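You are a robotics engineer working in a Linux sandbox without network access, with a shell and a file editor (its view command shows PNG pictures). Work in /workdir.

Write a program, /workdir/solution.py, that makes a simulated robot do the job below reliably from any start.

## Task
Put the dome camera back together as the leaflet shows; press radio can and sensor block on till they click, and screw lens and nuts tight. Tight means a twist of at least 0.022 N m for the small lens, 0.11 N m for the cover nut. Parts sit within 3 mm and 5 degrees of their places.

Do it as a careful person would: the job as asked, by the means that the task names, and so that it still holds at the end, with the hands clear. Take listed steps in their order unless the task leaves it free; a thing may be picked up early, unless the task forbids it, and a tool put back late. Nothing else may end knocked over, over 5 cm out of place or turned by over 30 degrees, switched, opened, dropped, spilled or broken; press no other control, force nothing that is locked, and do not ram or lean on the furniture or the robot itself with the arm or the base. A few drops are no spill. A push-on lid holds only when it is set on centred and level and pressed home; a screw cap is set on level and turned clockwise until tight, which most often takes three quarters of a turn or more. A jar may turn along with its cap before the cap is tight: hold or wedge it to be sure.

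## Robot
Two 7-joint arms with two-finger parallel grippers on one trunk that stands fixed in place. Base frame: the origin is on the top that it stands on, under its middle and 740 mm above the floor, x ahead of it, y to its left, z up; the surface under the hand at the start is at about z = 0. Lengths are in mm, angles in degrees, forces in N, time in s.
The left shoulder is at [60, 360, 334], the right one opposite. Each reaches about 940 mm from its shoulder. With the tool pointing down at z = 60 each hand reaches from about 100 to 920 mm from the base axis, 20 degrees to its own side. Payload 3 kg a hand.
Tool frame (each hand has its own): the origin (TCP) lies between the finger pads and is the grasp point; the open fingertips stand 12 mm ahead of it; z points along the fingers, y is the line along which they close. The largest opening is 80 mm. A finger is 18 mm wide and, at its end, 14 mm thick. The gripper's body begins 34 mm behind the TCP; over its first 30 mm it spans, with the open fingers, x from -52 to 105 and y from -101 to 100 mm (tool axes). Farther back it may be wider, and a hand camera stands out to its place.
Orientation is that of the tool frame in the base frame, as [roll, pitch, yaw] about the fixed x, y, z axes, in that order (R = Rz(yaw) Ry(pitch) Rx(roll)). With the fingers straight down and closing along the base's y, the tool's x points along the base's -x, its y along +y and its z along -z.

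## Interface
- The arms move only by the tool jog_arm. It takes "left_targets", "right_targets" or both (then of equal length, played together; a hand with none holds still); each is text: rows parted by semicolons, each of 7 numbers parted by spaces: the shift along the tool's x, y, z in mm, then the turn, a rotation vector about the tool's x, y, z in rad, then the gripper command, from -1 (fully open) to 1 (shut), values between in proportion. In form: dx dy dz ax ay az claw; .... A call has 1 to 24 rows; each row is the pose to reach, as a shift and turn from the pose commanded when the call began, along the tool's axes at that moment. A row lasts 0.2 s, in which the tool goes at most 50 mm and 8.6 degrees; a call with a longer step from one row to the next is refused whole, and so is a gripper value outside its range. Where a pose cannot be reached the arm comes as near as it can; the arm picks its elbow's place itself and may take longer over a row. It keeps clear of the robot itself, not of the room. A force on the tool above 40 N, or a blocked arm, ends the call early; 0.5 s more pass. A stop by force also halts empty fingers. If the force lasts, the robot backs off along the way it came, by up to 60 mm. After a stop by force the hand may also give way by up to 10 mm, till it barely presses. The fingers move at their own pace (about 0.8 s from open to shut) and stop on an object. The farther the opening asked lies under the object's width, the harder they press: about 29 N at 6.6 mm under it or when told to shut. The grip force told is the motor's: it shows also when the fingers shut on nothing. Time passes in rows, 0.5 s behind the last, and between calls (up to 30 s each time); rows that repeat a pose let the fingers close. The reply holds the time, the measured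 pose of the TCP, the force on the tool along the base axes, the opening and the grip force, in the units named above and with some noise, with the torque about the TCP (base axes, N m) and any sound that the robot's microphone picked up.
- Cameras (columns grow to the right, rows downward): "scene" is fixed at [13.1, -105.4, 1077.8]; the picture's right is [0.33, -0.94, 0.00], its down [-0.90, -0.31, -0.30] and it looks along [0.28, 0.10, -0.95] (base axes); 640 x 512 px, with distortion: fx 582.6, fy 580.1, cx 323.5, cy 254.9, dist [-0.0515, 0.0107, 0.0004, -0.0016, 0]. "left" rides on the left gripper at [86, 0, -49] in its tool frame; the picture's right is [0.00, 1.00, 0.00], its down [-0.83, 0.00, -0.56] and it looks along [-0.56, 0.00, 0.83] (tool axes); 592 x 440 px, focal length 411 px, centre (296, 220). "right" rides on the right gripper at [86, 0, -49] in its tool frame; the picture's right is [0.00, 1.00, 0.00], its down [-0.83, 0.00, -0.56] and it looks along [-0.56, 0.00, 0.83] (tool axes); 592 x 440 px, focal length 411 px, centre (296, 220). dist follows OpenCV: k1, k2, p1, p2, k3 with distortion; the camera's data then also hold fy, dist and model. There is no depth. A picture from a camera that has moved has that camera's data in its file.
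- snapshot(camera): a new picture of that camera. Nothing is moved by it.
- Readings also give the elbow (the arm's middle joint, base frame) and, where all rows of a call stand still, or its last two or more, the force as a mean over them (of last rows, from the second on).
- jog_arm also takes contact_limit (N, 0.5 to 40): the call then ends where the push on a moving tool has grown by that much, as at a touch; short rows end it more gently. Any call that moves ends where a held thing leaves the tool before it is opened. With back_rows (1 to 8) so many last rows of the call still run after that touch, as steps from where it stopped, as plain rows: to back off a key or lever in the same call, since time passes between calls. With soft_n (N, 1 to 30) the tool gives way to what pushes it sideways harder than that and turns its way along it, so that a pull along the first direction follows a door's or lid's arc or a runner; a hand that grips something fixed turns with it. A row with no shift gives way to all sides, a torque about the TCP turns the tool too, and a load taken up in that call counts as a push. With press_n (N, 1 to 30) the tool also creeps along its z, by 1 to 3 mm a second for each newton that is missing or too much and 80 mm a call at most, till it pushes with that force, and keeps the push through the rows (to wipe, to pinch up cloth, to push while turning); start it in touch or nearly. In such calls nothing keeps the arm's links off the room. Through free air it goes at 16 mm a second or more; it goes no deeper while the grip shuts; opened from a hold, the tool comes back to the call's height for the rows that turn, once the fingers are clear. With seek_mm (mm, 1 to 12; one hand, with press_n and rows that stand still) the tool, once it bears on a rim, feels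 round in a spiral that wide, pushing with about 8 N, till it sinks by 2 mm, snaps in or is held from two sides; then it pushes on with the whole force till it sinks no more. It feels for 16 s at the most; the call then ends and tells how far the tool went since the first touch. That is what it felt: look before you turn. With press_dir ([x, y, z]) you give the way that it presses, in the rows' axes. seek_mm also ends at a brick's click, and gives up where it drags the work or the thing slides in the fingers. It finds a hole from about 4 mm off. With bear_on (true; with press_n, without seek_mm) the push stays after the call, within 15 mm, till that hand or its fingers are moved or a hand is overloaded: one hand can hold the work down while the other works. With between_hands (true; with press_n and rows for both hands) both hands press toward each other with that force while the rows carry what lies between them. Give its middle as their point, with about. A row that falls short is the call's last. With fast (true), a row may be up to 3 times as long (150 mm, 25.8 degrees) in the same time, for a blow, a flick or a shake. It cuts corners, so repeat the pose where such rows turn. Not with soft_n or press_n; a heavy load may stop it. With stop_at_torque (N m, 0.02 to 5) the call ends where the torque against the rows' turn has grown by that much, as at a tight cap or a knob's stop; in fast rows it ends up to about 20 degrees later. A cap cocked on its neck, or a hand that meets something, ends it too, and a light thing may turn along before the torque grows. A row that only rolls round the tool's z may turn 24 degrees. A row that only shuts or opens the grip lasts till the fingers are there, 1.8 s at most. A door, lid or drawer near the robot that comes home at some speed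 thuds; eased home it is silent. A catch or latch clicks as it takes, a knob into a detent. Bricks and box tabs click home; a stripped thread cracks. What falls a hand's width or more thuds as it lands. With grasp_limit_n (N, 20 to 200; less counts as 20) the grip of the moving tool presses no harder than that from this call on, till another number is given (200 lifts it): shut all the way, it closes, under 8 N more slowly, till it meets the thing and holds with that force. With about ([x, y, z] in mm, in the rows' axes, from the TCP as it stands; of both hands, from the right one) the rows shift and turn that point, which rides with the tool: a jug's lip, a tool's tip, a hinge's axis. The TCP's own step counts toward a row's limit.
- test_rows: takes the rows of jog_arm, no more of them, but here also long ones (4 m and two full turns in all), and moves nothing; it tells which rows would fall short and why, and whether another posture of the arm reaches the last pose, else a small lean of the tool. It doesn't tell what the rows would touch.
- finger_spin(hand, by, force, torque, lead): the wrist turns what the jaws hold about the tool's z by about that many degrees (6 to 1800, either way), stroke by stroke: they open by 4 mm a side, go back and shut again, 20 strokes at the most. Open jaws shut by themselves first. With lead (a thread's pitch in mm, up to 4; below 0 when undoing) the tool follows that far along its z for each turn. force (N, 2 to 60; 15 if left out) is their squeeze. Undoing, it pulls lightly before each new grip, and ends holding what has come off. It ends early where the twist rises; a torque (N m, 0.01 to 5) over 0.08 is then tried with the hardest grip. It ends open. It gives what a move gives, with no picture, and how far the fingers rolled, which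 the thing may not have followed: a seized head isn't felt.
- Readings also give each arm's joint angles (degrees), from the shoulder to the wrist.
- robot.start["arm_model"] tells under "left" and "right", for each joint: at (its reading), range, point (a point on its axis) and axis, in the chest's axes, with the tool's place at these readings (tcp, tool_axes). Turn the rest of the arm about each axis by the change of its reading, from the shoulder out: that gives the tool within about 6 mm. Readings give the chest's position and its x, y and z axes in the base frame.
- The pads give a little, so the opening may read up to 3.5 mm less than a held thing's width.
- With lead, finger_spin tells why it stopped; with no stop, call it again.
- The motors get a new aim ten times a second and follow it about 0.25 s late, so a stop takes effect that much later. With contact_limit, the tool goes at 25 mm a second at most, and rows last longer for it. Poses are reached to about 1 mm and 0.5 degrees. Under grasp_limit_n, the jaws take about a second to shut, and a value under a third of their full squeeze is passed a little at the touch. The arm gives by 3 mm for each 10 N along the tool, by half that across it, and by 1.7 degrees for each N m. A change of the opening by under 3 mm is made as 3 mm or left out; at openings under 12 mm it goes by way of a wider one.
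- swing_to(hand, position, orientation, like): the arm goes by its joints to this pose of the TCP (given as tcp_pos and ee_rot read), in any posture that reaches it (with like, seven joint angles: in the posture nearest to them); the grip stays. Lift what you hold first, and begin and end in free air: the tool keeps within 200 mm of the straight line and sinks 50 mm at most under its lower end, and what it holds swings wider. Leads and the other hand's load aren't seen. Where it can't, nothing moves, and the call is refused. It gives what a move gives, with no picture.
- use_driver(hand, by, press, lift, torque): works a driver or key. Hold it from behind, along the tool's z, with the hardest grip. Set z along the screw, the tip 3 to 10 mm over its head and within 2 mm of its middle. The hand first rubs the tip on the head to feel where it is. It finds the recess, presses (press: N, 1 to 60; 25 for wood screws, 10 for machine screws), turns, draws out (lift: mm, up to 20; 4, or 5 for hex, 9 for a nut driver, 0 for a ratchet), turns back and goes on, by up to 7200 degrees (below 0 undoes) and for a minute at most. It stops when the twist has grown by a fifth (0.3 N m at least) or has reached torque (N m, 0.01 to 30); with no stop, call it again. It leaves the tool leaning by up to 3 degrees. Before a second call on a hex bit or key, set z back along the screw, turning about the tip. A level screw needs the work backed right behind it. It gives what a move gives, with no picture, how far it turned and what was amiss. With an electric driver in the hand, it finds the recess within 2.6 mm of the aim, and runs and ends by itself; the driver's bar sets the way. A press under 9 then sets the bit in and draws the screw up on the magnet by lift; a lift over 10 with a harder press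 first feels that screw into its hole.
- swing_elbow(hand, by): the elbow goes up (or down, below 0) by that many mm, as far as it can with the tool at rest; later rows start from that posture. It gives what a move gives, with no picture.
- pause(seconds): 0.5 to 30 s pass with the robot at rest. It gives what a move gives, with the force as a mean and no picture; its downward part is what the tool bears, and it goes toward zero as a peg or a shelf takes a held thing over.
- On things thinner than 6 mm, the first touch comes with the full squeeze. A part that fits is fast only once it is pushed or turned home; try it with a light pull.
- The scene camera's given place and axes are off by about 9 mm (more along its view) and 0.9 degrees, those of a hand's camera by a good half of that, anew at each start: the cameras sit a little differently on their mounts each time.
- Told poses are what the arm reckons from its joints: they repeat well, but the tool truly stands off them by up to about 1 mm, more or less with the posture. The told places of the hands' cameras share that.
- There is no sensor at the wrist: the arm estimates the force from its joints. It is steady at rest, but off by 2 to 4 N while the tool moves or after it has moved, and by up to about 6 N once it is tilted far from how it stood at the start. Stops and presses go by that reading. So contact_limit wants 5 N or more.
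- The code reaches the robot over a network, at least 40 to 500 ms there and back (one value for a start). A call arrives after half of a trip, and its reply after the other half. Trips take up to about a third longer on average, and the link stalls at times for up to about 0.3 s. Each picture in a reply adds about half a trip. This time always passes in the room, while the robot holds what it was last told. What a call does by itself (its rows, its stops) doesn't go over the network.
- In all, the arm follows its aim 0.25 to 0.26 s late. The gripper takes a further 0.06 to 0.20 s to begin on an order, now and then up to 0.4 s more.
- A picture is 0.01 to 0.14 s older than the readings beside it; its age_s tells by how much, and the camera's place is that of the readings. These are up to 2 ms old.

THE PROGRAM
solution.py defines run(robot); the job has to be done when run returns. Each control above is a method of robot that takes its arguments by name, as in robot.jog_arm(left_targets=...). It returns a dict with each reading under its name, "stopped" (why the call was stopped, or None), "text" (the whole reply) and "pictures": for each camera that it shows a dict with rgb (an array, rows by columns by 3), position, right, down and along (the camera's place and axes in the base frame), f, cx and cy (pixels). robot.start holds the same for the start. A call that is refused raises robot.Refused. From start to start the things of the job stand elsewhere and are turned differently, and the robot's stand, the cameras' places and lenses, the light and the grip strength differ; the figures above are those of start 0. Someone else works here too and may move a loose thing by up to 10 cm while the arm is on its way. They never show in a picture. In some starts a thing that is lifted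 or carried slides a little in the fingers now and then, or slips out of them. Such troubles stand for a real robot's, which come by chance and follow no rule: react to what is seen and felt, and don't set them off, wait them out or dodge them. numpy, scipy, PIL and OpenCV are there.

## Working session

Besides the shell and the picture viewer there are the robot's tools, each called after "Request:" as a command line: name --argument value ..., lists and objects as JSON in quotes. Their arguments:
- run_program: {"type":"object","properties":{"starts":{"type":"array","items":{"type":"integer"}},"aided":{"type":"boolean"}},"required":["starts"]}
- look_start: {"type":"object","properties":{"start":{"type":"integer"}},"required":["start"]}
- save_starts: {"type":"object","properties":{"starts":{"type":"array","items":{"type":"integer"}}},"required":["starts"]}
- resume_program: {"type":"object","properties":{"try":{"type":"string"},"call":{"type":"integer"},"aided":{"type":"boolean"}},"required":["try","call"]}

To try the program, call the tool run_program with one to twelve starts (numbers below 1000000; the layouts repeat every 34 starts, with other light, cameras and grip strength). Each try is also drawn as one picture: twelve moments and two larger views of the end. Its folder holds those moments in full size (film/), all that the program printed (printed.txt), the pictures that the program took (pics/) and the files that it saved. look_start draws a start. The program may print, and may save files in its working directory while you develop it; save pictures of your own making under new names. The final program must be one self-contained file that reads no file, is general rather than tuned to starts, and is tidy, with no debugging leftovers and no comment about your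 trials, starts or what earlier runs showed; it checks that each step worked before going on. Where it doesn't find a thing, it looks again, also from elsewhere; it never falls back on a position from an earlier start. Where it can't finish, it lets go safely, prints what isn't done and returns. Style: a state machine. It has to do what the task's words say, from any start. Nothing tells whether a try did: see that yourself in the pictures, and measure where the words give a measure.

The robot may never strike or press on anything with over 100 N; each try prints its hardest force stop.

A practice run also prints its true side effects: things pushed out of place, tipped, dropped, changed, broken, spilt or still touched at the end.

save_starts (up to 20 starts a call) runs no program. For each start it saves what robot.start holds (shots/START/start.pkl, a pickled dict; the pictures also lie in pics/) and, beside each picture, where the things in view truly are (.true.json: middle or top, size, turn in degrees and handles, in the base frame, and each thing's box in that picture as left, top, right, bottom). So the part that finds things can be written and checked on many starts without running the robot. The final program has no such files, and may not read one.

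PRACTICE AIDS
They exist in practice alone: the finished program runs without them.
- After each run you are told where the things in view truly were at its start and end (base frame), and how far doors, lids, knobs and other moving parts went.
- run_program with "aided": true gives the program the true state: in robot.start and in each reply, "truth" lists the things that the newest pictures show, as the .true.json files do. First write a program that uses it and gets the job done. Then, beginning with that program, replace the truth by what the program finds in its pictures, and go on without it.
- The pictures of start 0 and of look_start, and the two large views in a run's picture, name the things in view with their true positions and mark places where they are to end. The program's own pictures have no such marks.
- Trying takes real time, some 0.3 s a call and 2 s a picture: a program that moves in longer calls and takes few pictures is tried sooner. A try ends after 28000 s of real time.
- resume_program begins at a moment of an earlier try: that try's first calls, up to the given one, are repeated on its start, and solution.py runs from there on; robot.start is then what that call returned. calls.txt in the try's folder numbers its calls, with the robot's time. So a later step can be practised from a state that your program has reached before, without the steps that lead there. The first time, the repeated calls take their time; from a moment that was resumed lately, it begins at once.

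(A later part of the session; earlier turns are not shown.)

```bash
cd /workdir; cat src/f_room.py src/g_drive.py
```

```text
# ---------------------------------------------------------------- the room

# Fixed to the robot's stand: the camera post with its bracket, and the feet of the arms.
STAND = [Round(52, 0, 46), box(190, 62, 40, 104, at=(-15, 0)),
         *[box(188, 186, 0, 20, at=(-6, y)) for y in (-360, 360)],
         *[box(150, 150, 0, 70, at=(-20, y)) for y in (-360, 360)],
         *[Round(r, 0, z, at=(60, y)) for r, z in ((76, 40), (68, 100), (60, 300)) for y in (-360, 360)]]
# Fixed to the kit board, about the dome base: the board itself and its holders.
MAT = [box(330, 810, -MAT_TOP, 0, at=(55, 0))]
HOLDERS = [box(24, 26, 0, 5, at=(-60, 135)), Round(8, 0, 11, at=(-50, -137)), Round(8, 0, 4, at=(10, -137)),
           *[Round(3, 0, 5, at=(-60, y)) for y in (200, 245, 290)], *[Round(5, 0, 9, at=(30 + x, 255 + y)) for x, y in STUDS]]


class Room:
    """What the arms have to keep clear of: furniture, the parts fitted so far and the loose ones."""

    def __init__(self):
        self.board = None
        self.fitted, self.loose, self.taken_spots = [], [], []

    def move_assembly(self, change):
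        for thing in self.fitted:
            thing.pose = change * thing.pose

    def rest(self, kind, R, xy, lift=0.0):
        """The pose with these axes that has its middle over xy and lies on the mat or the table, or lift above."""
        pose = kind.resting(R, xy, 0.0)
        skin = pose(kind.skin)
        over_mat = MAT[0].distance_across(self.board.inv()(skin)[:, :2]) < -0.5
        return pose.shifted((max(0.0, (MAT_TOP * over_mat - skin[:, 2]).max()) + lift) * Z)

    def ceiling(self):
        """The height that clears all parts."""
        return max([68.0] + [thing.pose.p[2] + thing.kind.height for thing in self.fitted]) if self.board else 290.0

    def furniture_distances(self, points):
        """Distances to the robot's camera post, and to the leaflet and the walls."""
        z = points[..., 2]
        post = np.hypot(points[..., 0] + 0.2 * np.maximum(z - 100, 0), points[..., 1]) - 24
        others = np.full(z.shape, 1000.0)
        if self.board:
            x, y, _ = np.moveaxis(self.board.inv()(points), -1, 0)
            leaflet = np.maximum.reduce([(229 - x) * 0.878 + z * 0.479, np.abs(y) - 213, z - 268])
            others = np.minimum.reduce([leaflet, y + 640, 435 - x])
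        return np.array([np.minimum(post, distance_to(STAND[:2], points)), others])

    def ground_distance(self, points):
        return np.minimum(points[..., 2], distance_to(MAT + HOLDERS, self.board.inv()(points)))

    def clearance(self, balls, without=None):
        """How far the nearest of the balls is from the table and all that stands on it, up to 10 mm."""
        nearest = min(10.0, (self.furniture_distances(balls[:, :3]) - balls[:, 3]).min())
        low = balls[balls[:, 2] - balls[:, 3] < self.ceiling() + 10]
        if not len(low):
            return nearest
        points, radii = low[:, :3], low[:, 3]
        bodies = [(STAND[2:], Pose())]
        bodies += [thing.body for thing in self.fitted + self.loose if thing is not without
                   and (norm(points[:, :2] - thing.middle[:2]) - radii).min() < thing.kind.radius + 20]
        distances = [self.ground_distance(points)] + [distance_to(shape, pose.inv()(points)) for shape, pose in bodies]
        return min(nearest, (np.min(distances, 0) - radii).min())

    def free_spots(self, radius, without):
        """Spots on the mat with room for a part and the fingers, those in easy reach of both hands first."""
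        spots = self.board(grid(np.arange(-100, 220, 12), np.arange(-400, 400, 12), [1]))
        local = self.board.inv()(spots)
        room = np.minimum(distance_to(HOLDERS, local), 25 - MAT[0].distance_across(local[:, :2]) - 10)
        for thing in self.fitted + self.loose:
            if thing is not without:
                room = np.minimum(room, norm(spots[:, :2] - thing.middle[:2]) - thing.kind.radius)
        for spot in self.taken_spots:
            room = np.minimum(room, norm(spots[:, :2] - spot[:2]) - 20)
        cost = norm(spots[:, :2] - (self.board.p[0] + 140, 0)) + 6 * np.maximum(0, radius + 40 - room)
        chosen = []
        for index in np.argsort(cost):
            if room[index] > radius + 20 and all(norm(spots[index] - spot) > 35 for spot in chosen):
                chosen.append(spots[index])
            if len(chosen) == 6:
                break
        return chosen

    def open_ground(self, points):
        """Which points lie on the table, off the stand and the leaflet."""
        x, y, _ = self.board.inv()(points).T
        return ((x > -375) & (x < 420) & (np.abs(y) < 640) & ((x < 235) | (np.abs(y) > 215)) & (np.hypot(x, y) > 80)
                & (distance_to(STAND, points * (1, 1, 0) + Z) > 3))


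# ---------------------------------------------------------------- recognising parts

LEVEL_ENOUGH = 4.0
CONVINCING = 0.55


def colour_cast(views):
    """The camera's tint, judged by the green mat."""
    chroma = np.vstack([view.chroma[::4, ::4].reshape(-1, 2) for view in views])
    greenish = chroma[(chroma[:, 0] < -0.15) & (chroma[:, 1] < 0.1)]
    return np.median(greenish, 0) - HUES["mat"][0] if len(greenish) else np.zeros(2)


def hue_peaks(kind, view):
    """Pixels where a patch of the kind's colour and size lies on bare ground, best first."""
    centre = view.on_level(view.centre, MAT_TOP + kind.height / 2)
    size = max(3, round(0.8 * kind.radius * view.f / norm(centre - view.camera.p))) | 1
    own = view.colours[kind.hue] if kind.hue != "grey" else np.maximum.reduce(
        [view.colours[name] for name in ("grey", "dark", "violet")])
    own = own[::2, ::2]
    inner, outer = cv2.blur(own, (size, size)), cv2.blur(own, (2 * size + 1,) * 2)
    response = cv2.GaussianBlur(np.sqrt(np.maximum(inner, 0)) * (1 - (4 * outer - inner) / 3), (0, 0), size / 6)
    rows, columns = np.nonzero((response >= cv2.dilate(response, np.ones((size, size)))) & (response > 0.3))
    order = np.argsort(-response[rows, columns])
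    return 2.0 * np.c_[columns, rows][order]


def sought(shape, view, pose, mm, others=()):
    """(likeness, pose) of the best match within so many mm."""
    return view.search(shape, pose, round(mm * view.f / norm(pose.p - view.camera.p)) + 1, others)


def rated(kind, views, pose, others=()):
    likeness = np.mean([view.likeness(kind.shape, pose, 1, others).max() for view in views])
    return Thing(kind, pose, float(likeness) / kind.typical)


def spun_to_keys(kind, view, pose, others=()):
    """The pose turned about its axis till the marks on a round body match."""
    step = 75 / kind.radius
    poses = [pose * flat(0, 0, 0, yaw) for yaw in np.arange(0, kind.symmetry, step)]
    return max(poses, key=lambda turned: view.likeness(kind.keys, turned, 1, [(kind.shape, turned), *others]).max())


def guesses(kind, view, spot, room, reach, others, fallen=False, tilted=False):
    """Poses on the view's ray to the spot that match best: upright, or else also fallen over, or also tilted."""
    def tried(R, near, mm, lift=0.0):
        pose = room.rest(kind, R, near, lift)
        for _ in range(2):
            pose = room.rest(kind, R, view.on_level(view.project(near), pose(kind.middle)[2]), lift)
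        return *sought(kind.shape, view, pose, mm, others), lift

    def best(options, count=1):
        return sorted(options, key=lambda option: -option[0])[:count]

    found = best((tried(R, spot, reach, lift) for R in kind.attitudes("upright") for lift in {0.0, kind.perch}),
                 4 if kind.symmetry == 360 else 1 + bool(kind.perch))
    if fallen:
        found += best((tried(R, spot, reach) for R in kind.attitudes("lying")), 4)
        found += best(tried(R, spot, reach) for R in kind.attitudes("inverted"))
    axes = [turn(Z, yaw) @ X for yaw in range(0, 360, 45)] + [Z, -Z]
    for option in [option for option in found if option[1].tilt < 135 and tilted]:
        for angle in (24, 14, 10, 6):
            _, pose, lift = option
            option, = best([option] + [tried(turn(axis, angle) @ pose.R, pose(kind.middle), 4, lift) for axis in axes])
        found.append(option)
    return [pose for _, pose, _ in found]


def crossing(views, points):
    """The point nearest to the rays from each view through its point."""
    weights = [np.eye(3) - 0.999 * np.outer(ray, ray) for ray in (unit(p - v.camera.p) for v, p in zip(views, points))]
    return np.linalg.solve(sum(weights), sum(w @ p for w, p in zip(weights, points)))


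def slid(kind, views, pose, others):
    """The Thing fitted to the views by sliding and turning it on its level."""
    return rated(kind, views, Fit(kind.shape, views, pose, (2, 2, 0.05, 0, 0, 6), (5, 3, 2), others).pose, others)


def refined(kind, views, pose, room, others):
    """Things near the pose as the views show them together: one fitted freely, and one set level if it nearly is."""
    seen = [sought(kind.shape, view, pose, 7, others)[1].p for view in views]
    free = Fit(kind.shape, views, Pose(crossing(views, seen), pose.R), (2, 2, 2, 6, 6, 6), (5, 4, 3, 2, 2), others).pose
    things = [rated(kind, views, free, others)]
    if free.tilt < 15:
        level = min((room.rest(kind, turn(Z, free.yaw), free(kind.middle), lift) for lift in {0.0, kind.perch}),
                    key=lambda resting: abs(resting.p[2] - free.p[2]))
        things.append(slid(kind, views, level, others))
    return things


def credit(thing, room):
    """A Thing's score, lessened the less likely its attitude is where it lies."""
    tilt, over_edge = thing.pose.tilt, abs(MAT[0].distance_across(room.board.inv()(thing.middle)[:2])) < thing.kind.radius + 3
    if tilt < 0.01:
        return thing.score
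    if tilt > 120:
        return 0.72 * thing.score
    return thing.score * (0.8 if tilt < LEVEL_ENOUGH else 0.93 if over_edge or tilt > 75 else 0.82)


def identify(kind, views, spot, room, reach, others=()):
    """The likeliest Thing of this kind near the spot, however it lies."""
    things = [thing for pose in guesses(kind, views[0], spot, room, reach, others, fallen=True, tilted=True)
              for thing in refined(kind, views, pose, room, others)]
    thing = max(things, key=lambda thing: credit(thing, room))
    if kind.keys:
        thing, = sorted(refined(kind, views, spun_to_keys(kind, views[0], thing.pose, others), room, others),
                        key=lambda thing: credit(thing, room))[-1:]
    return thing


def found_over(place, step, view, others):
    """The Thing that the view shows at the step's place, or else stuck on its way down to there."""
    def merit(thing):
        return thing.score - 0.15 * norm((thing.pose.p - place.p)[:2]) - 0.005 * (thing.pose.p - place.p)[2]

    seated = slid(step.kind, [view], place, others)
    lifts = [] if merit(seated) > 0.5 and norm(seated.pose.p - place.p) < 1.3 else np.arange(2, step.entry + 2, 2.0)
    return max([seated] + [slid(step.kind, [view], place.shifted(lift * Z), others) for lift in lifts], key=merit)


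def spot_things(view, kinds, room):
    """All that may be a loose part of these kinds in the view."""
    found, others = [], [thing.body for thing in room.fitted]
    for kind in kinds:
        spots = view.on_level(hue_peaks(kind, view), MAT_TOP + kind.height / 2)
        spots = spots[room.open_ground(spots) & view.shows(spots, others, border=8)]
        for spot in spots[:8 if kind.hue == "grey" else 4]:
            poses = guesses(kind, view, spot, room, 2 + kind.radius / 2, others, fallen=kind.tumbles and kind.radius < 21)
            thing = max((slid(kind, [view], pose, others) for pose in poses), key=lambda thing: credit(thing, room))
            found.append(Thing(kind, thing.pose, credit(thing, room)))
    return found


def sifted(things, wanted):
    """The surest things that do not overlap, no more of each kind than wanted lists; large and coloured ones go first."""
    def rank(thing):
        return thing.score + 0.3 * (thing.kind.hue != "grey") + min(thing.score, CONVINCING) * min(thing.kind.radius / 25, 1)

    kept, wanted = [], list(wanted)
    for thing in sorted(things, key=rank, reverse=True):
        apart = all(norm((thing.middle - other.middle)[:2]) > 0.7 * (thing.kind.radius + other.kind.radius) for other in kept)
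        if apart and thing.kind in wanted and thing.score > (0.45 if thing.kind.hue == "grey" else 0.3):
            wanted.remove(thing.kind)
            kept.append(thing)
    return kept


# ---------------------------------------------------------------- driving the robot

FULL_GAP = 80.0
MOST_ROWS, MOST_ROLL = 24, 23.0
GAZE = unit(vec(-0.5624, 0, 0.8269))
GIVEN_MOUNT = Pose((86, 0, -49), np.c_[Y, np.cross(GAZE, Y), GAZE])


class Setback(Exception):
    """A step did not go as planned."""


class Refusal(Setback):
    """The robot would not make a move."""


def camera_pose(picture):
    axes = np.c_[picture["right"], picture["down"], picture["along"]]
    return Pose(picture["position"], Rotation.from_matrix(axes).as_matrix())


def aimed_at(target, distance, R):
    """The tool pose with these axes whose camera looks at the target from that distance."""
    return Pose(target - R @ (distance * GAZE + GIVEN_MOUNT.p), R)


def rolling(start, end, start_z=0.0, end_z=0.0):
    """Steps that roll the tool from one angle to another, and move it along its z meanwhile."""
    count = max(1, math.ceil(abs(end - start) / MOST_ROLL))
    return [flat(0, 0, z, angle) for z, angle in np.linspace((start_z, start), (end_z, end), count + 1)[1:]]


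class Body:
    """The robot with its newest readings and the sounds that it has heard."""

    def __init__(self, robot):
        self.robot, self.reading, self.heard = robot, robot.start, ""
        chest = Pose(self.reading["chest position"], np.array(self.reading["chest axes"]).T)
        self.hands = [Hand(self, name, Arm(self.reading["arm_model"][name], chest)) for name in HANDS]

    def other(self, hand):
        return self.hands[hand is self.hands[0]]

    def call(self, control, **arguments):
        """Runs a control and tells why it was stopped, if it was."""
        try:
            self.reading = getattr(self.robot, control)(**arguments)
        except self.robot.Refused as refusal:
            raise Refusal(str(refusal)) from None
        self.heard += str(self.reading.get("heard") or "")
        return self.reading["stopped"]

    def picture(self, camera):
        return self.robot.snapshot(camera=camera)["pictures"][camera]

    def overview(self):
        """The scene camera's picture, freed of its distortion."""
        picture = self.picture("scene")
        given, ideal = (np.array([[picture["f"], 0, picture["cx"]], [0, fy, picture["cy"]], [0, 0, 1]])
                        for fy in (picture.get("fy", picture["f"]), picture["f"]))
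        rgb = cv2.undistort(picture["rgb"], given, np.array(picture.get("dist", np.zeros(5)), float), None, ideal)
        return View({**picture, "rgb": rgb}, camera_pose(picture), Pose(), FULL_GAP)


class Hand:
    """One arm with its gripper and camera. held is the part in the fingers, posed in tool axes.

    offset shifts the places told with this hand's pictures into the frame that both hands share.
    """

    def __init__(self, body, name, arm):
        self.body, self.name, self.arm = body, name, arm
        self.mount, self.cast, self.offset = GIVEN_MOUNT, np.zeros(2), np.zeros(3)
        self.opening, self.held = FULL_GAP, None
        self.biases, self.bias = [], np.zeros(3)

    def read(self, key):
        return np.array(self.body.reading[f"{self.name}_{key}"], float)

    @property
    def pose(self):
        R = Rotation.from_euler("xyz", self.read("ee_rot"), degrees=True).as_matrix()
        return Pose(self.read("tcp_pos") + self.bias + self.offset, R)

    @property
    def q(self):
        return self.read("joint angles")

    @property
    def gap(self):
        return float(self.read("finger_gap"))

    def jog(self, steps, openings=None, **options):
        """Goes through the steps, each a Pose in the tool's present axes, with an opening for each or the present one."""
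        openings = openings or [self.opening] * len(steps)
        self.opening = openings[-1]
        rows = "; ".join(" ".join(f"{value:.4f}" for value in (*step.p, *rotvec(step.R), 1 - 2 * opening / FULL_GAP))
                         for step, opening in zip(steps, openings))
        return self.body.call("jog_arm", **{f"{self.name}_targets": rows}, **options)

    def move(self, goal, stride=40.0, **options):
        """Goes straight to the goal by so many mm a row; tells why it stopped short, if it did."""
        change = self.pose.inv() * goal
        spin = rotvec(change.R)
        count = max(1, math.ceil(max(norm(change.p) / stride, math.degrees(norm(spin)) / 8)))
        steps = [Pose(share * change.p, cv2.Rodrigues(share * spin)[0]) for share in np.arange(count + 1) / count]
        for first in range(0, count, MOST_ROWS):
            stopped = self.jog([steps[first].inv() * step for step in steps[first + 1:first + 1 + MOST_ROWS]], **options)
            if stopped:
                return stopped
        return None

    def go(self, goal, stride=40.0, **options):
        stopped = self.move(goal, stride, **options)
        if stopped:
            raise Setback(f"the {self.name} hand was stopped: {stopped}")

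    def grip(self, opening, **options):
        self.jog([Pose()], [float(np.clip(opening, 0, FULL_GAP))], **options)

    def settle(self):
        self.body.call("pause", seconds=0.5)

    def roll_left(self):
        """Degrees of clockwise roll that bring the wrist to the middle of its range."""
        return self.arm.side * (self.arm.range[6].mean() - self.q[6])

    def roll(self, degrees, **options):
        return self.jog(rolling(0, degrees), **options)

    def stroke(self, back, forth, opening, sink, **options):
        """Opens the fingers, rolls back, shuts them and rolls forth clockwise, which sinks the tool by so many mm."""
        away = [Pose(), *rolling(0, -back, 0, -sink)]
        home = [away[-1], *rolling(-back, forth - back, -sink, 0)]
        return self.jog(away + home, [opening] * len(away) + [0] * len(home), **options)

    def swing(self, q):
        pose = self.arm.pose(q)
        stopped = self.body.call("swing_to", hand=self.name, position=pose.p.tolist(), like=np.asarray(q).tolist(),
                                 orientation=Rotation.from_matrix(pose.R).as_euler("xyz", degrees=True).tolist())
        if stopped:
            raise Setback(f"the {self.name} arm was stopped: {stopped}")

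    def look(self):
        self.settle()
        picture = self.body.picture(self.name)
        tool = camera_pose(picture) * GIVEN_MOUNT.inv()
        self.biases.append(tool.p - self.read("tcp_pos"))
        self.bias = np.median(self.biases, 0)
        return View(picture, tool.shifted(self.offset), self.mount, self.gap, self.cast)
```

```bash
cd /workdir; cat src/h_plan.py
```

```text
# ---------------------------------------------------------------- moving through the room

PARKED = vec(35, -40, 0, 85, 0, 100, 0)
ASIDE = vec(0, -40, 0, 100, 0, 90, 0)
HEADROOM = 12.0
ARM_SPACING = 36.0
# Room wanted on the way: to the camera post, the furniture, the parts below, the other arm and the arm itself.
WAY_MARGINS = vec(38, 8, 8, 8, 8)
LIFTING = vec(0, -14, 0, -10, 0, 8, 0)


def outfit(gap, held=None):
    """Balls over the hand, its fingers and the Thing that they hold, in tool axes."""
    balls = [HAND_BALLS, finger_balls(gap)]
    if held:
        skin = held.pose(held.kind.skin[::1 + len(held.kind.skin) // 60])
        balls.append(np.c_[skin, np.full(len(skin), 2.0)])
    return np.vstack(balls)


def placed_balls(pose, balls):
    return np.c_[pose(balls[:, :3]), balls[:, 3]]


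class Pilot:
    """Finds postures and ways that keep clear of the room and of the robot itself, and takes them."""

    def __init__(self, body, room):
        self.body, self.room, self.refused = body, room, []

    def leeway(self, hand, q, balls, other_q=PARKED, airborne=True):
        """For each posture, the room that is left as in WAY_MARGINS; an airborne hand has to stay above all parts."""
        centres, radii = hand.arm.balls(q, balls)
        others, other_radii = self.body.other(hand).arm.balls(other_q)
        high = slice(7, None if airborne else len(radii) - len(balls))
        return np.column_stack([
            *(self.room.furniture_distances(centres[:, 7:]) - radii[7:]).min(2),
            (centres[:, high, 2] - radii[high]).min(1) - self.room.ceiling(),
            ball_gaps(centres[:, 10:], radii[10:], others, other_radii) - ARM_SPACING,
            ball_gaps(centres[:, FOREARM_END], radii[FOREARM_END], centres[:, TRUNK_END], radii[TRUNK_END])])

    def posture(self, hand, pose):
        """(cost, joint angles) of the easiest free posture for the pose, or None."""
        q = hand.arm.postures(pose)
        cost = (np.abs(q[:, 2]) + np.abs(q[:, 4]) + 8 * np.maximum(0, 15 - hand.arm.slack(q))
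                + 0.15 * np.abs(q - hand.q).max(1, initial=0))
        for refused in self.refused:
            cost += 300 * (np.abs(q - refused).max(1, initial=0) < 20)
        easiest = np.argsort(cost)[:48:2]
        if not len(easiest):
            return None
        leeway = self.leeway(hand, q[easiest], HAND_BALLS, airborne=False).min(1)
        cost = np.where(leeway > 4, cost[easiest] + 4 * np.maximum(0, 30 - leeway), np.inf)
        return (cost.min(), q[easiest][cost.argmin()]) if np.isfinite(cost.min()) else None

    def nearest_posture(self, hand, pose, like, balls):
        q = hand.arm.postures(pose)
        q = q[np.argsort(np.abs(q - like).sum(1))[:8]]
        if len(q):
            q = q[(np.abs(q - like).max(1) < 75) & (self.leeway(hand, q, balls).min(1) > 3)]
        return q[0] if len(q) else None

    def above(self, pose, balls, up=Z):
        """The pose drawn back along up until the balls clear all parts."""
        lowest = (pose(balls[:, :3])[:, 2] - balls[:, 3]).min()
        return pose.shifted(up * max(0.0, self.room.ceiling() + HEADROOM - lowest) / up[2])

    def rise(self, hand, up=Z):
        pose = hand.pose
        goal = self.above(pose, outfit(hand.gap, hand.held), up)
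        if norm(goal.p - pose.p) > 3:
            hand.go(goal, stride=25 if hand.held else 40)

    def route(self, hand, goal):
        """Postures that lead to the goal by free, straight moves of the joints."""
        balls, other_q, start = outfit(hand.gap, hand.held), self.body.other(hand).q, hand.q

        margins = np.minimum(WAY_MARGINS, self.leeway(hand, np.array([start, goal]), balls, other_q).min(0) - 1)

        def free(a, b):
            return (self.leeway(hand, np.linspace(a, b, 3 + int(np.abs(a - b).max() / 4)), balls, other_q) > margins).all()

        if free(start, goal):
            return [goal]
        chance = np.random.default_rng(len(self.refused))
        for spread in np.linspace(0, 55, 300):
            via = start + chance.uniform(0.3, 0.7) * (goal - start) + min(1.0, 0.15 + spread / 8) * LIFTING
            via += spread * chance.normal(size=7)
            if hand.arm.slack(via) > 6 and free(via, via) and free(start, via) and free(via, goal):
                return [via, goal]
        raise Setback(f"the {hand.name} arm finds no free way")

    def follow(self, hand, start, end):
        """Swings from one posture to the next; where that is refused, by halves, and short stretches in a line."""
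        try:
            hand.swing(end)
        except Refusal:
            if np.abs(end - start).max() < 16:
                hand.go(hand.arm.pose(end))
            else:
                self.follow(hand, start, (start + end) / 2)
                self.follow(hand, (start + end) / 2, end)

    def swing(self, hand, q):
        if np.abs(hand.q - q).max() > 0.3:
            self.rise(hand)
            for posture in self.route(hand, q):
                self.follow(hand, hand.q, posture)
            if norm(hand.pose.p - hand.arm.pose(q).p) > 15 or hand.pose.angle_to(hand.arm.pose(q)) > 5:
                raise Setback(f"the {hand.name} arm fell short")

    def travel(self, hand, q):
        """Parks the other arm and takes this one to the posture."""
        other = self.body.other(hand)
        if np.abs(other.q - PARKED).max() > 8:
            self.swing(other, PARKED)
        try:
            self.swing(hand, q)
        except Setback:
            self.refused.append(q)
            raise

    def viewpoint(self, hands, target, distance, yaws=range(0, 360, 30), pitches=(34, 20, 48, 6)):
        """(hand, posture) that best looks at the target, or None; the first yaw and pitch are preferred."""
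        options = [(2 * abs(pitch - pitches[0]) + 0.3 * abs(wrap(yaw - yaws[0], 180)), hand, yaw, pitch)
                   for hand in hands for yaw in yaws for pitch in pitches]
        best_cost, best = np.inf, None
        for penalty, hand, yaw, pitch in sorted(options, key=lambda option: option[0]):
            pose = aimed_at(target, distance, pointing_down(yaw, pitch))
            found = penalty < best_cost and self.posture(hand, pose)
            if found and penalty + found[0] < best_cost and self.leeway(hand, found[1], outfit(FULL_GAP)).min() > 4:
                best_cost, best = penalty + found[0], (hand, found[1])
        return best


def ball_gaps(centres, radii, others, other_radii):
    squares = dot(centres, centres)[:, :, None] + dot(others, others)[:, None] - 2 * centres @ others.transpose(0, 2, 1)
    return (np.sqrt(np.maximum(squares, 0)) - radii[:, None] - other_radii).min((1, 2))


# ---------------------------------------------------------------- choosing grasps

PICK_PLAY, RELEASE_PLAY = 10.0, 7.0
PITCHES = (0, 12, -12, 24, -24, 36, 48)


class Station:
    """A tool pose near the work, with the free pose above it and the posture there."""

    def __init__(self, cost, pose, hover, q):
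        self.cost, self.pose, self.hover, self.q = cost, pose, hover, q

    @property
    def up(self):
        return unit(self.hover.p - self.pose.p + 1e-3 * Z)


class Plan:
    """How one hand takes a part and where it puts it: in its place (direct), or down on the mat for a better grasp.

    setting is the tool's pitch at which the held part stands upright.
    """

    def __init__(self, cost, hand, width, pick, put, direct, setting=0.0):
        self.cost, self.hand, self.width, self.pick, self.put = cost, hand, width, pick, put
        self.direct, self.setting = direct, setting


class Grasps:
    """Chooses among the ways to take a part; failed lists tool poses at which that went wrong."""

    def __init__(self, pilot):
        self.pilot, self.room, self.failed = pilot, pilot.room, []

    def station(self, hand, pose, gap, thing, held=None):
        """A Station at the pose if the hand fits there with this opening; thing itself is no obstacle."""
        def clearance(at):
            return self.room.clearance(placed_balls(at, outfit(gap)), without=thing)

        room = clearance(pose)
        found = room > 0.2 and self.pilot.posture(hand, pose)
        if not found:
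            return None
        balls, closing = outfit(gap, held), pose.R[:, 1]
        for up in (unit(Z - closing * closing[2]), -pose.R[:, 2]):
            hover = self.pilot.above(pose, balls, up)
            q = self.pilot.nearest_posture(hand, hover, found[1], balls)
            if q is not None and all(clearance(pose.shifted(mm * up)) > 0.2 for mm in (12, 30)):
                failures = sum(norm(pose.p - other.p) < 10 and abs(closing @ other.R[:, 1]) > 0.92 for other in self.failed)
                return Station(found[0] + 8 * max(0.0, 4 - room) + 120 * failures, pose, hover, q)
        return None

    def direct(self, thing, goal, hands):
        """The best Plan that takes an upright part straight to the goal, or None."""
        kind, best = thing.kind, None
        upright = flat(*thing.pose.p, thing.pose.yaw)
        for hand in hands:
            puts = {}
            for jaw, width in kind.closings(kind.jaws):
                grip = Pose((0, 0, kind.tips + FINGERTIP), pointing_down(jaw - 90))
                pick = self.station(hand, upright * grip, width + PICK_PLAY, thing)
                for spin in range(0, 360, kind.symmetry or 15) if pick else ():
                    key = (jaw + spin) % 360, width
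                    if key not in puts:
                        puts[key] = self.station(hand, goal * flat(0, 0, 0, spin) * grip, width + RELEASE_PLAY, thing,
                                                 Thing(kind, grip.inv()))
                    put = puts[key]
                    cost = pick.cost + 1.5 * put.cost + 0.1 * np.abs(pick.q - put.q).max() if put else np.inf
                    if cost < (best.cost if best else np.inf):
                        best = Plan(cost, hand, width, pick, put, True)
        return best

    def holds(self, thing):
        """(cost, tool axes, width, pitch, pitch for setting down) for ways to take a part however it lies."""
        kind, pose, found = thing.kind, thing.pose, []
        if not kind.symmetry and pose.tilt > LEVEL_ENOUGH:
            pose = pose * flat(0, 0, 0, math.degrees(math.atan2(pose.R[2, 1], pose.R[2, 0])))
        closings = kind.closings((0, 90, *kind.jaws))
        for (jaw, width), skew, roll in product(closings, (0, 20, -20) if len(closings) == 4 or pose.tilt > 60 else (0,), (0, 14, -14)):
            closing = pose.R @ turn(Z, jaw) @ X
            slope = math.degrees(math.asin(np.clip(closing[2], -1, 1)))
            if abs(slope - roll) > 26 or (roll and abs(slope) > 40):
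                continue
            level = pointing_down(math.degrees(math.atan2(closing[1], closing[0])) - 90 + skew) @ turn(X, -roll)
            span = width + 0.3 * (abs(skew) / 20 * max(kind.section[:2]) + abs(slope - roll) / 20 * kind.height)
            lean = float(signed_angle(level[:, 1], -level[:, 2], pose.R[:, 2] - level[:, 1] * (level[:, 1] @ pose.R[:, 2])))
            for pitch in PITCHES:
                setting = float(np.clip(wrap(pitch - lean), min(PITCHES), max(PITCHES)))
                left = abs(wrap(pitch - lean) - setting)
                cost = 0.8 * abs(pitch) + 3 * abs(slope - roll) + abs(roll) + 4 * abs(skew)
                if left < kind.tipping - 10 or pose.tilt > 135:
                    found.append((cost + 0.4 * abs(setting) + 2 * left, level @ turn(Y, pitch), span, pitch, setting))
                if 60 < pose.tilt:
                    found.append((cost + 260, level @ turn(Y, pitch), span, pitch, pitch))
        return sorted(found, key=lambda hold: hold[0])

    def seat_pads(self, thing, R, width, swivel):
        """The tool pose with these axes that has most of the part between the pads and keeps the fingertips off
        the ground, both now and after the hand has pitched by swivel; None if there is none."""
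        kind, (_, _, z0, z1) = thing.kind, thing.kind.section
        spine = thing.pose(np.linspace((0, 0, z0), (0, 0, z1), 15))
        tcps = spine.mean(0) + grid([0, -3, 3, -6, 6], [0], np.arange(3, -17, -1.0)) @ R.T
        local = (spine - tcps[:, None]) @ R
        overlap = (z1 - z0) * np.mean((np.abs(local[..., 0]) < 8) & (np.abs(local[..., 2] - 1) < 10.5), 1)
        outer = (width + PICK_PLAY) / 2 + 14
        tips = tcps[:, None] + grid([-9, 9], [-outer, -width / 2, width / 2, outer], [FINGERTIP]) @ R.T
        upright = R @ turn(Y, swivel) @ R.T
        fits = (self.room.ground_distance(tips).min(1) > 1.2) & (overlap > min(4, (z1 - z0) / 2))
        fits &= (tips @ upright[2]).min(1) > (thing.pose(kind.skin) @ upright[2]).min() + 1
        if kind.stepped:
            fits &= thing.pose.inv()(tips)[..., 2].min(1) > z0 + 0.8
        merit = np.where(fits, overlap - 0.25 * norm(local.mean(1)), -np.inf)
        return Pose(tcps[merit.argmax()], R) if fits.any() else None

    def setting_down(self, hand, held, width, pitch, thing):
        """The Station for setting the held part down on a free spot of the mat, or None."""
        for spot in self.room.free_spots(held.kind.radius, thing)[:6]:
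            stations = []
            for yaw in range(0, 360, 30):
                R = pointing_down(yaw, pitch)
                pose = held.kind.resting(R @ held.pose.R, spot, MAT_TOP) * held.pose.inv()
                stations.append(self.station(hand, pose, width + PICK_PLAY, thing, held))
            if any(stations):
                return min(filter(None, stations), key=lambda station: station.cost)
        return None

    def fetch(self, thing, hands):
        """The best Plan that takes a part as it lies and stands it up on the mat, or None."""
        picks = []
        for penalty, R, width, pitch, setting in self.holds(thing):
            if picks and penalty > min(pick[0] for pick in picks) - 25:
                break
            tool = self.seat_pads(thing, R, width, setting - pitch)
            for hand in hands if tool else ():
                pick = self.station(hand, tool, width + PICK_PLAY, thing)
                picks += [(penalty + pick.cost, hand, pick, width, setting)] if pick else []
        for cost, hand, pick, width, setting in sorted(picks, key=lambda pick: pick[0])[:5]:
            put = self.setting_down(hand, Thing(thing.kind, pick.pose.inv() * thing.pose), width, setting, thing)
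            if put:
                return Plan(cost + put.cost, hand, width, pick, put, False, setting)
        return None

    def plan(self, thing, goal, hands, detour):
        """The best Plan, where going by the mat costs detour more, or None."""
        direct = self.direct(thing, goal, hands) if thing.pose.tilt < LEVEL_ENOUGH else None
        if direct and direct.cost < detour + 20:
            return direct
        fetch = self.fetch(thing, hands)
        return fetch if fetch and not (direct and direct.cost < fetch.cost + detour) else direct
```

```bash
cd /workdir; sed -n 1,290p src/i_job.py
```

```text
# ---------------------------------------------------------------- calibrating the hands' cameras

# Views of the dome base as (yaw, pitch, distance, offset of the aim).
CALIBRATION_VIEWS = ((-45, 34, 230, (0, 0)), (-45, 0, 215, (20, 20)), (45, 10, 215, (-20, 20)),
                     (-135, 10, 215, (20, -20)), (135, 15, 215, (-20, -20)), (-90, 50, 225, (0, 0)))


def find_base(view):
    """(likeness, pose) of the dome base's rim, which stands near the middle of the mat."""
    mat = np.argwhere(cv2.blur(view.colours["mat"], (15, 15)) > 0.9)[:, ::-1]
    middle = np.median(view.on_level(mat, MAT_TOP), 0) if len(mat) else np.zeros(3)
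    spots = view.on_level(hue_peaks(BASE, view)[:12], MAT_TOP)
    found = [sought(BASE_RIM, view, Pose(spot), 45) for spot in (middle, *spots)]
    return max(found, key=lambda pair: pair[0] - max(0.0, norm(pair[1].p - middle) - 120) / 500)


def calibrated(views, base):
    """(mount, pose of the base, support) that make all views of the dome base agree."""
    seen = []
    for view in views:
        depths = [base.shifted(depth * view.camera.R[:, 2]) for depth in range(-18, 19, 2)]
        _, pose = max((sought(BASE_RIM, view, pose, 48) for pose in depths), key=lambda pair: pair[0])
        if not seen:
            base = Pose(base.p, spun_to_keys(BASE, view, pose).R)
        seen.append(Fit(BASE.shape, [view], Pose(pose.p, base.R), (5, 5, 8, 0, 0, 2), (4, 3, 2, 2)).pose.p)
    rows = np.vstack([*(np.c_[-view.tool.R, np.eye(3)] for view in views), vec(0, 0, 0, 0, 0, 3)])
    shift, place = np.linalg.lstsq(rows, np.r_[np.ravel(seen), 3 * MAT_TOP], rcond=None)[0].reshape(2, 3)
    mount, base = GIVEN_MOUNT.shifted(shift), Pose(place, base.R)

    def placed(x, view):
        return base.nudged(np.r_[x[6:9], 0, 0, x[9]]), view.tool * mount.nudged(x[:6])

    x, support, _ = fit_edges(BASE.shape, views, placed, (5, 5, 5, 0.01, 0.01, 0.01, 5, 5, 0.3, 0.02), (5, 4, 3, 2, 2))
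    return mount.nudged(x[:6]), placed(x, views[0])[0], support


# ---------------------------------------------------------------- the job

# Where the hands look for parts, about the dome base: at first, and when one is missing.
SURVEY_SPOTS = ((110, 330), (-160, 290), (-170, 90), (110, 110), (110, -110), (-170, -90), (-160, -290), (110, -330))
SEARCH_SPOTS = [(x, y) for x in (-30, -250, 170) for y in (-430, -210, 0, 210, 430)]
TOUCH, CLICK_FORCES = 6.0, (22.0, 30.0)
SEATED = 2.0
STROKE, STROKE_PLAY = 230.0, 5.5
MOST_SETBACKS = 10


class Attempt:
    """How far the work on one part has come.

    placed: it has been let go on the assembly. fast: it has clicked or is tight. sighted: the assembly has been
    seen anew for it. turned: the degrees that it has been screwed on by.
    """

    def __init__(self):
        self.setbacks = self.stagings = self.turned = 0
        self.placed = self.fast = self.sighted = False


class Job:
    """A state machine: each state is a method that returns the next one, or raises a Setback."""

    def __init__(self, robot):
        self.body, self.room = Body(robot), Room()
        self.pilot = Pilot(self.body, self.room)
        self.grasps = Grasps(self.pilot)
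        self.steps, self.attempt = list(STEPS), Attempt()
        self.uncalibrated = list(self.body.hands)
        self.thing = self.plan = self.views = None
        self.doubted = []

    def run(self):
        state = self.wake
        while state and self.attempt.setbacks < MOST_SETBACKS + 6:
            state = self.advance(state)
        for step in self.steps:
            print(f"Not done: {step.kind.name}")

    def advance(self, state):
        try:
            return state()
        except Setback as setback:
            print(f"Setback: {setback}")
            self.attempt.setbacks += 1
            return self.recover

    @property
    def step(self):
        return self.steps[0]

    @property
    def hand(self):
        return self.plan.hand

    @property
    def host(self):
        return next(thing for thing in self.room.fitted if thing.kind is self.step.host)

    @property
    def landmark(self):
        """The topmost of the large parts of the assembly."""
        return [thing for thing in self.room.fitted if thing.kind in (BASE, MAINBOARD, COVER)][-1]

    @property
    def goal(self):
        return self.host.pose * self.step.place

    def around(self, *without):
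        return [thing.body for thing in self.room.fitted if thing not in without]

    def carried(self, view):
        return [(hand.held.kind.shape, view.tool * hand.held.pose) for hand in self.body.hands if hand.held]

    def look_at(self, target, distance, hands=None, **directions):
        """(hand, view) of the target from above, or None where no hand can take one."""
        found = self.pilot.viewpoint(hands or self.body.hands, target, distance, **directions)
        if not found:
            return None
        self.pilot.travel(*found)
        return found[0], found[0].look()

    # Getting to know the scene

    def wake(self):
        for hand in self.body.hands:
            self.pilot.swing(hand, ASIDE)
        return self.locate

    def locate(self):
        view = self.body.overview()
        view.cast = colour_cast([view])
        likeness, pose = find_base(view)
        if likeness < 0.2:
            raise Setback("the dome base is not in sight")
        self.room.board, self.room.fitted = pose, [Thing(BASE, pose)]
        self.uncalibrated = list(self.body.hands)
        return self.calibrate

    def calibrate(self):
        hand, base = self.uncalibrated[0], self.room.fitted[0]
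        hand.mount, hand.offset = GIVEN_MOUNT, np.zeros(3)
        mirror = np.sign(hand.arm.shoulder[1])
        looks = [self.look_at(base.pose.p + (*aim, 17), distance, [hand], yaws=[mirror * yaw + change for change in (0, 20, -20)],
                              pitches=[pitch, pitch - 12]) for yaw, pitch, distance, aim in CALIBRATION_VIEWS]
        views = [view for _, view in filter(None, looks)]
        if len(views) < 4:
            raise Setback(f"the {hand.name} camera cannot view the dome base")
        hand.cast = colour_cast(views)
        for view in views:
            view.cast = hand.cast
        mount, pose, support = calibrated(views, base.pose)
        first = len(self.uncalibrated) == len(HANDS)
        if support < 0.5 or not (first or norm(base.pose.p - pose.p) < 6):
            raise Setback(f"the {hand.name} camera's views of the dome base disagree")
        if first:
            base.pose = flat(*pose.p[:2], MAT_TOP, pose.yaw)
            self.room.board = Pose(base.pose.p)
        hand.mount, hand.offset = mount, base.pose.p - pose.p
        self.uncalibrated.remove(hand)
        return self.calibrate if self.uncalibrated else self.survey

    def scan(self, target, **directions):
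        """Takes a view of the target and adds the parts in it to the known loose ones."""
        look = self.look_at(target, 330, **directions)
        if look:
            wanted = [step.kind for step in self.steps]
            things = spot_things(look[1], dict.fromkeys(wanted), self.room)
            for thing in things:
                thing.score -= 0.25 * sum(kind is thing.kind and norm(spot - thing.middle[:2]) < 12 for kind, spot in self.doubted)
            self.room.loose = sifted(self.room.loose + things, wanted)

    def survey(self):
        for x, y in SURVEY_SPOTS:
            self.scan(self.room.board((x, y, 0)))
        return self.choose

    def candidates(self):
        return sorted((thing for thing in self.room.loose if thing.kind is self.step.kind), key=lambda thing: -thing.score)

    def search(self):
        """Looks for the missing part, first where it was last."""
        spots = self.room.board([(x, y, 0) for x, y in (*SURVEY_SPOTS, *SEARCH_SPOTS)])
        if self.thing:
            last = self.thing.middle * (1, 1, 0)
            spots = [last, *sorted(spots, key=lambda spot: norm(spot - last))]
        for spot in spots:
            self.scan(spot, yaws=[yaw + 45 * self.attempt.setbacks for yaw in range(0, 360, 30)])
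            if self.candidates():
                return self.choose
        self.doubted = []
        raise Setback(f"the {self.step.kind.name} is not in sight")

    def sight(self, view, thing, hiding=()):
        """Corrects the place of the whole assembly by where the view shows this part of it; tells whether it does."""
        others = [*self.around(thing), *self.carried(view), *hiding]
        _, pose = sought(thing.kind.shape, view, thing.pose, 10, others)
        fit = Fit(thing.kind.shape, [view], pose, (1, 1, 0, 0, 0, 1), (6, 4, 3, 2), others)
        seen = fit.support > 0.42 and fit.count > 60
        if seen:
            self.room.move_assembly(fit.pose * thing.pose.inv())
        return seen

    def relocate(self):
        """Looks for the assembly from higher up, since it is not seen where it stood."""
        landmark, before = self.landmark, self.landmark.pose
        look = self.look_at(landmark.middle, 340, [self.hand])
        if not look:
            raise Setback("the hand cannot look at the assembly")
        likeness, pose = max((sought(landmark.kind.shape, look[1], before * flat(0, 0, 0, yaw), 120, self.carried(look[1]))
                              for yaw in range(0, 360, 3)), key=lambda pair: pair[0])
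        if not self.sight(look[1], landmark) and likeness > 0.15:
            self.room.move_assembly(pose * before.inv())
        if not self.sight(look[1], landmark):
            raise Setback("the assembly is not in sight")
        self.attempt.sighted = norm(landmark.pose.p - before.p) < 10 and landmark.pose.angle_to(before) < 10
        if self.hand.held:
            return self.carry if self.attempt.sighted else self.stage
        return self.inspect

    # Taking a part

    def choose(self):
        if not self.steps:
            return self.finish
        if not self.candidates():
            return self.search
        self.thing = self.candidates()[0]
        return self.inspect

    def recognised(self, thing):
        """Puts the Thing in the place of the one looked for; tells whether it is convincing and of the kind wanted."""
        self.room.loose = [other for other in self.room.loose if other is not self.thing]
        if thing.score >= CONVINCING:
            self.room.loose.append(thing)
            if thing.kind is self.step.kind:
                self.thing = thing
                return True
        self.doubted.append((self.step.kind, self.thing.middle[:2]))
        return False

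    def rivals(self, thing):
        """The kinds still to come that may be taken for this doubtful Thing."""
        kinds = dict.fromkeys(step.kind for step in self.steps if thing.score < 0.9 and step.kind is not thing.kind)
        return [kind for kind in kinds if kind.hue == thing.kind.hue and 0.75 < kind.radius / thing.kind.radius < 1.33]

    def make_plan(self, hands):
        plan = self.grasps.plan(self.thing, self.goal, hands, 180 + 400 * self.attempt.stagings)
        if not plan:
            raise Setback(f"no grasp fits the {self.step.kind.name}")
        self.plan = plan

    def inspect(self):
        kind, spot = self.step.kind, self.thing.middle
        look = self.look_at(spot, 165 + 1.1 * kind.radius, pitches=(22, 34, 10, 48, 0, -12)) or self.look_at(spot, 280)
        if not look:
            raise Setback(f"no hand can look at the {kind.name}")
        hand, view = look
        self.views = [view]
        thing = identify(kind, self.views, spot, self.room, 14, self.around())
        if thing.score > 0.7 * CONVINCING and (thing.pose.tilt > 0.1 or thing.score < 0.8):
            yaw = Pose(R=view.tool.R @ pointing_down()).yaw
            look = self.look_at(thing.middle, 165 + 1.1 * kind.radius, [hand], pitches=(0, 10, -12, 22),
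                                yaws=[yaw + change for change in (60, -60, 90, -90, 35, -35, 130, -130)])
            self.views += [look[1]] if look else []
            thing = identify(kind, self.views, thing.middle, self.room, 6, self.around())
        rivals = [identify(rival, self.views, thing.middle, self.room, 6, self.around()) for rival in self.rivals(thing)]
        if not self.recognised(max([thing, *rivals], key=lambda option: credit(option, self.room) + 0.1 * (option is thing))):
            return self.search
        self.make_plan(self.body.hands)
        return self.preview if kind is COVER and self.plan.direct else self.approach

    def preview(self):
        """Sights the assembly with the hand still empty, before a part that will hide it."""
        self.pilot.travel(self.hand, self.plan.put.q)
        self.attempt.sighted = self.sight(self.hand.look(), self.host) or self.attempt.sighted
        return self.approach if self.attempt.sighted else self.relocate

    def approach(self):
        """Looks once more from right above the grasp."""
        self.pilot.travel(self.hand, self.plan.pick.q)
        self.views = [self.views[0], self.hand.look()]
        things = refined(self.step.kind, self.views, self.thing.pose, self.room, self.around())
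        thing = max(things, key=lambda thing: credit(thing, self.room))
        if thing.pose.tilt < 0.1:
            thing = slid(thing.kind, self.views[-1:], thing.pose, self.around())
        if not self.recognised(rated(thing.kind, self.views[-1:], thing.pose, self.around())):
            return self.search
        self.make_plan([self.hand])
```

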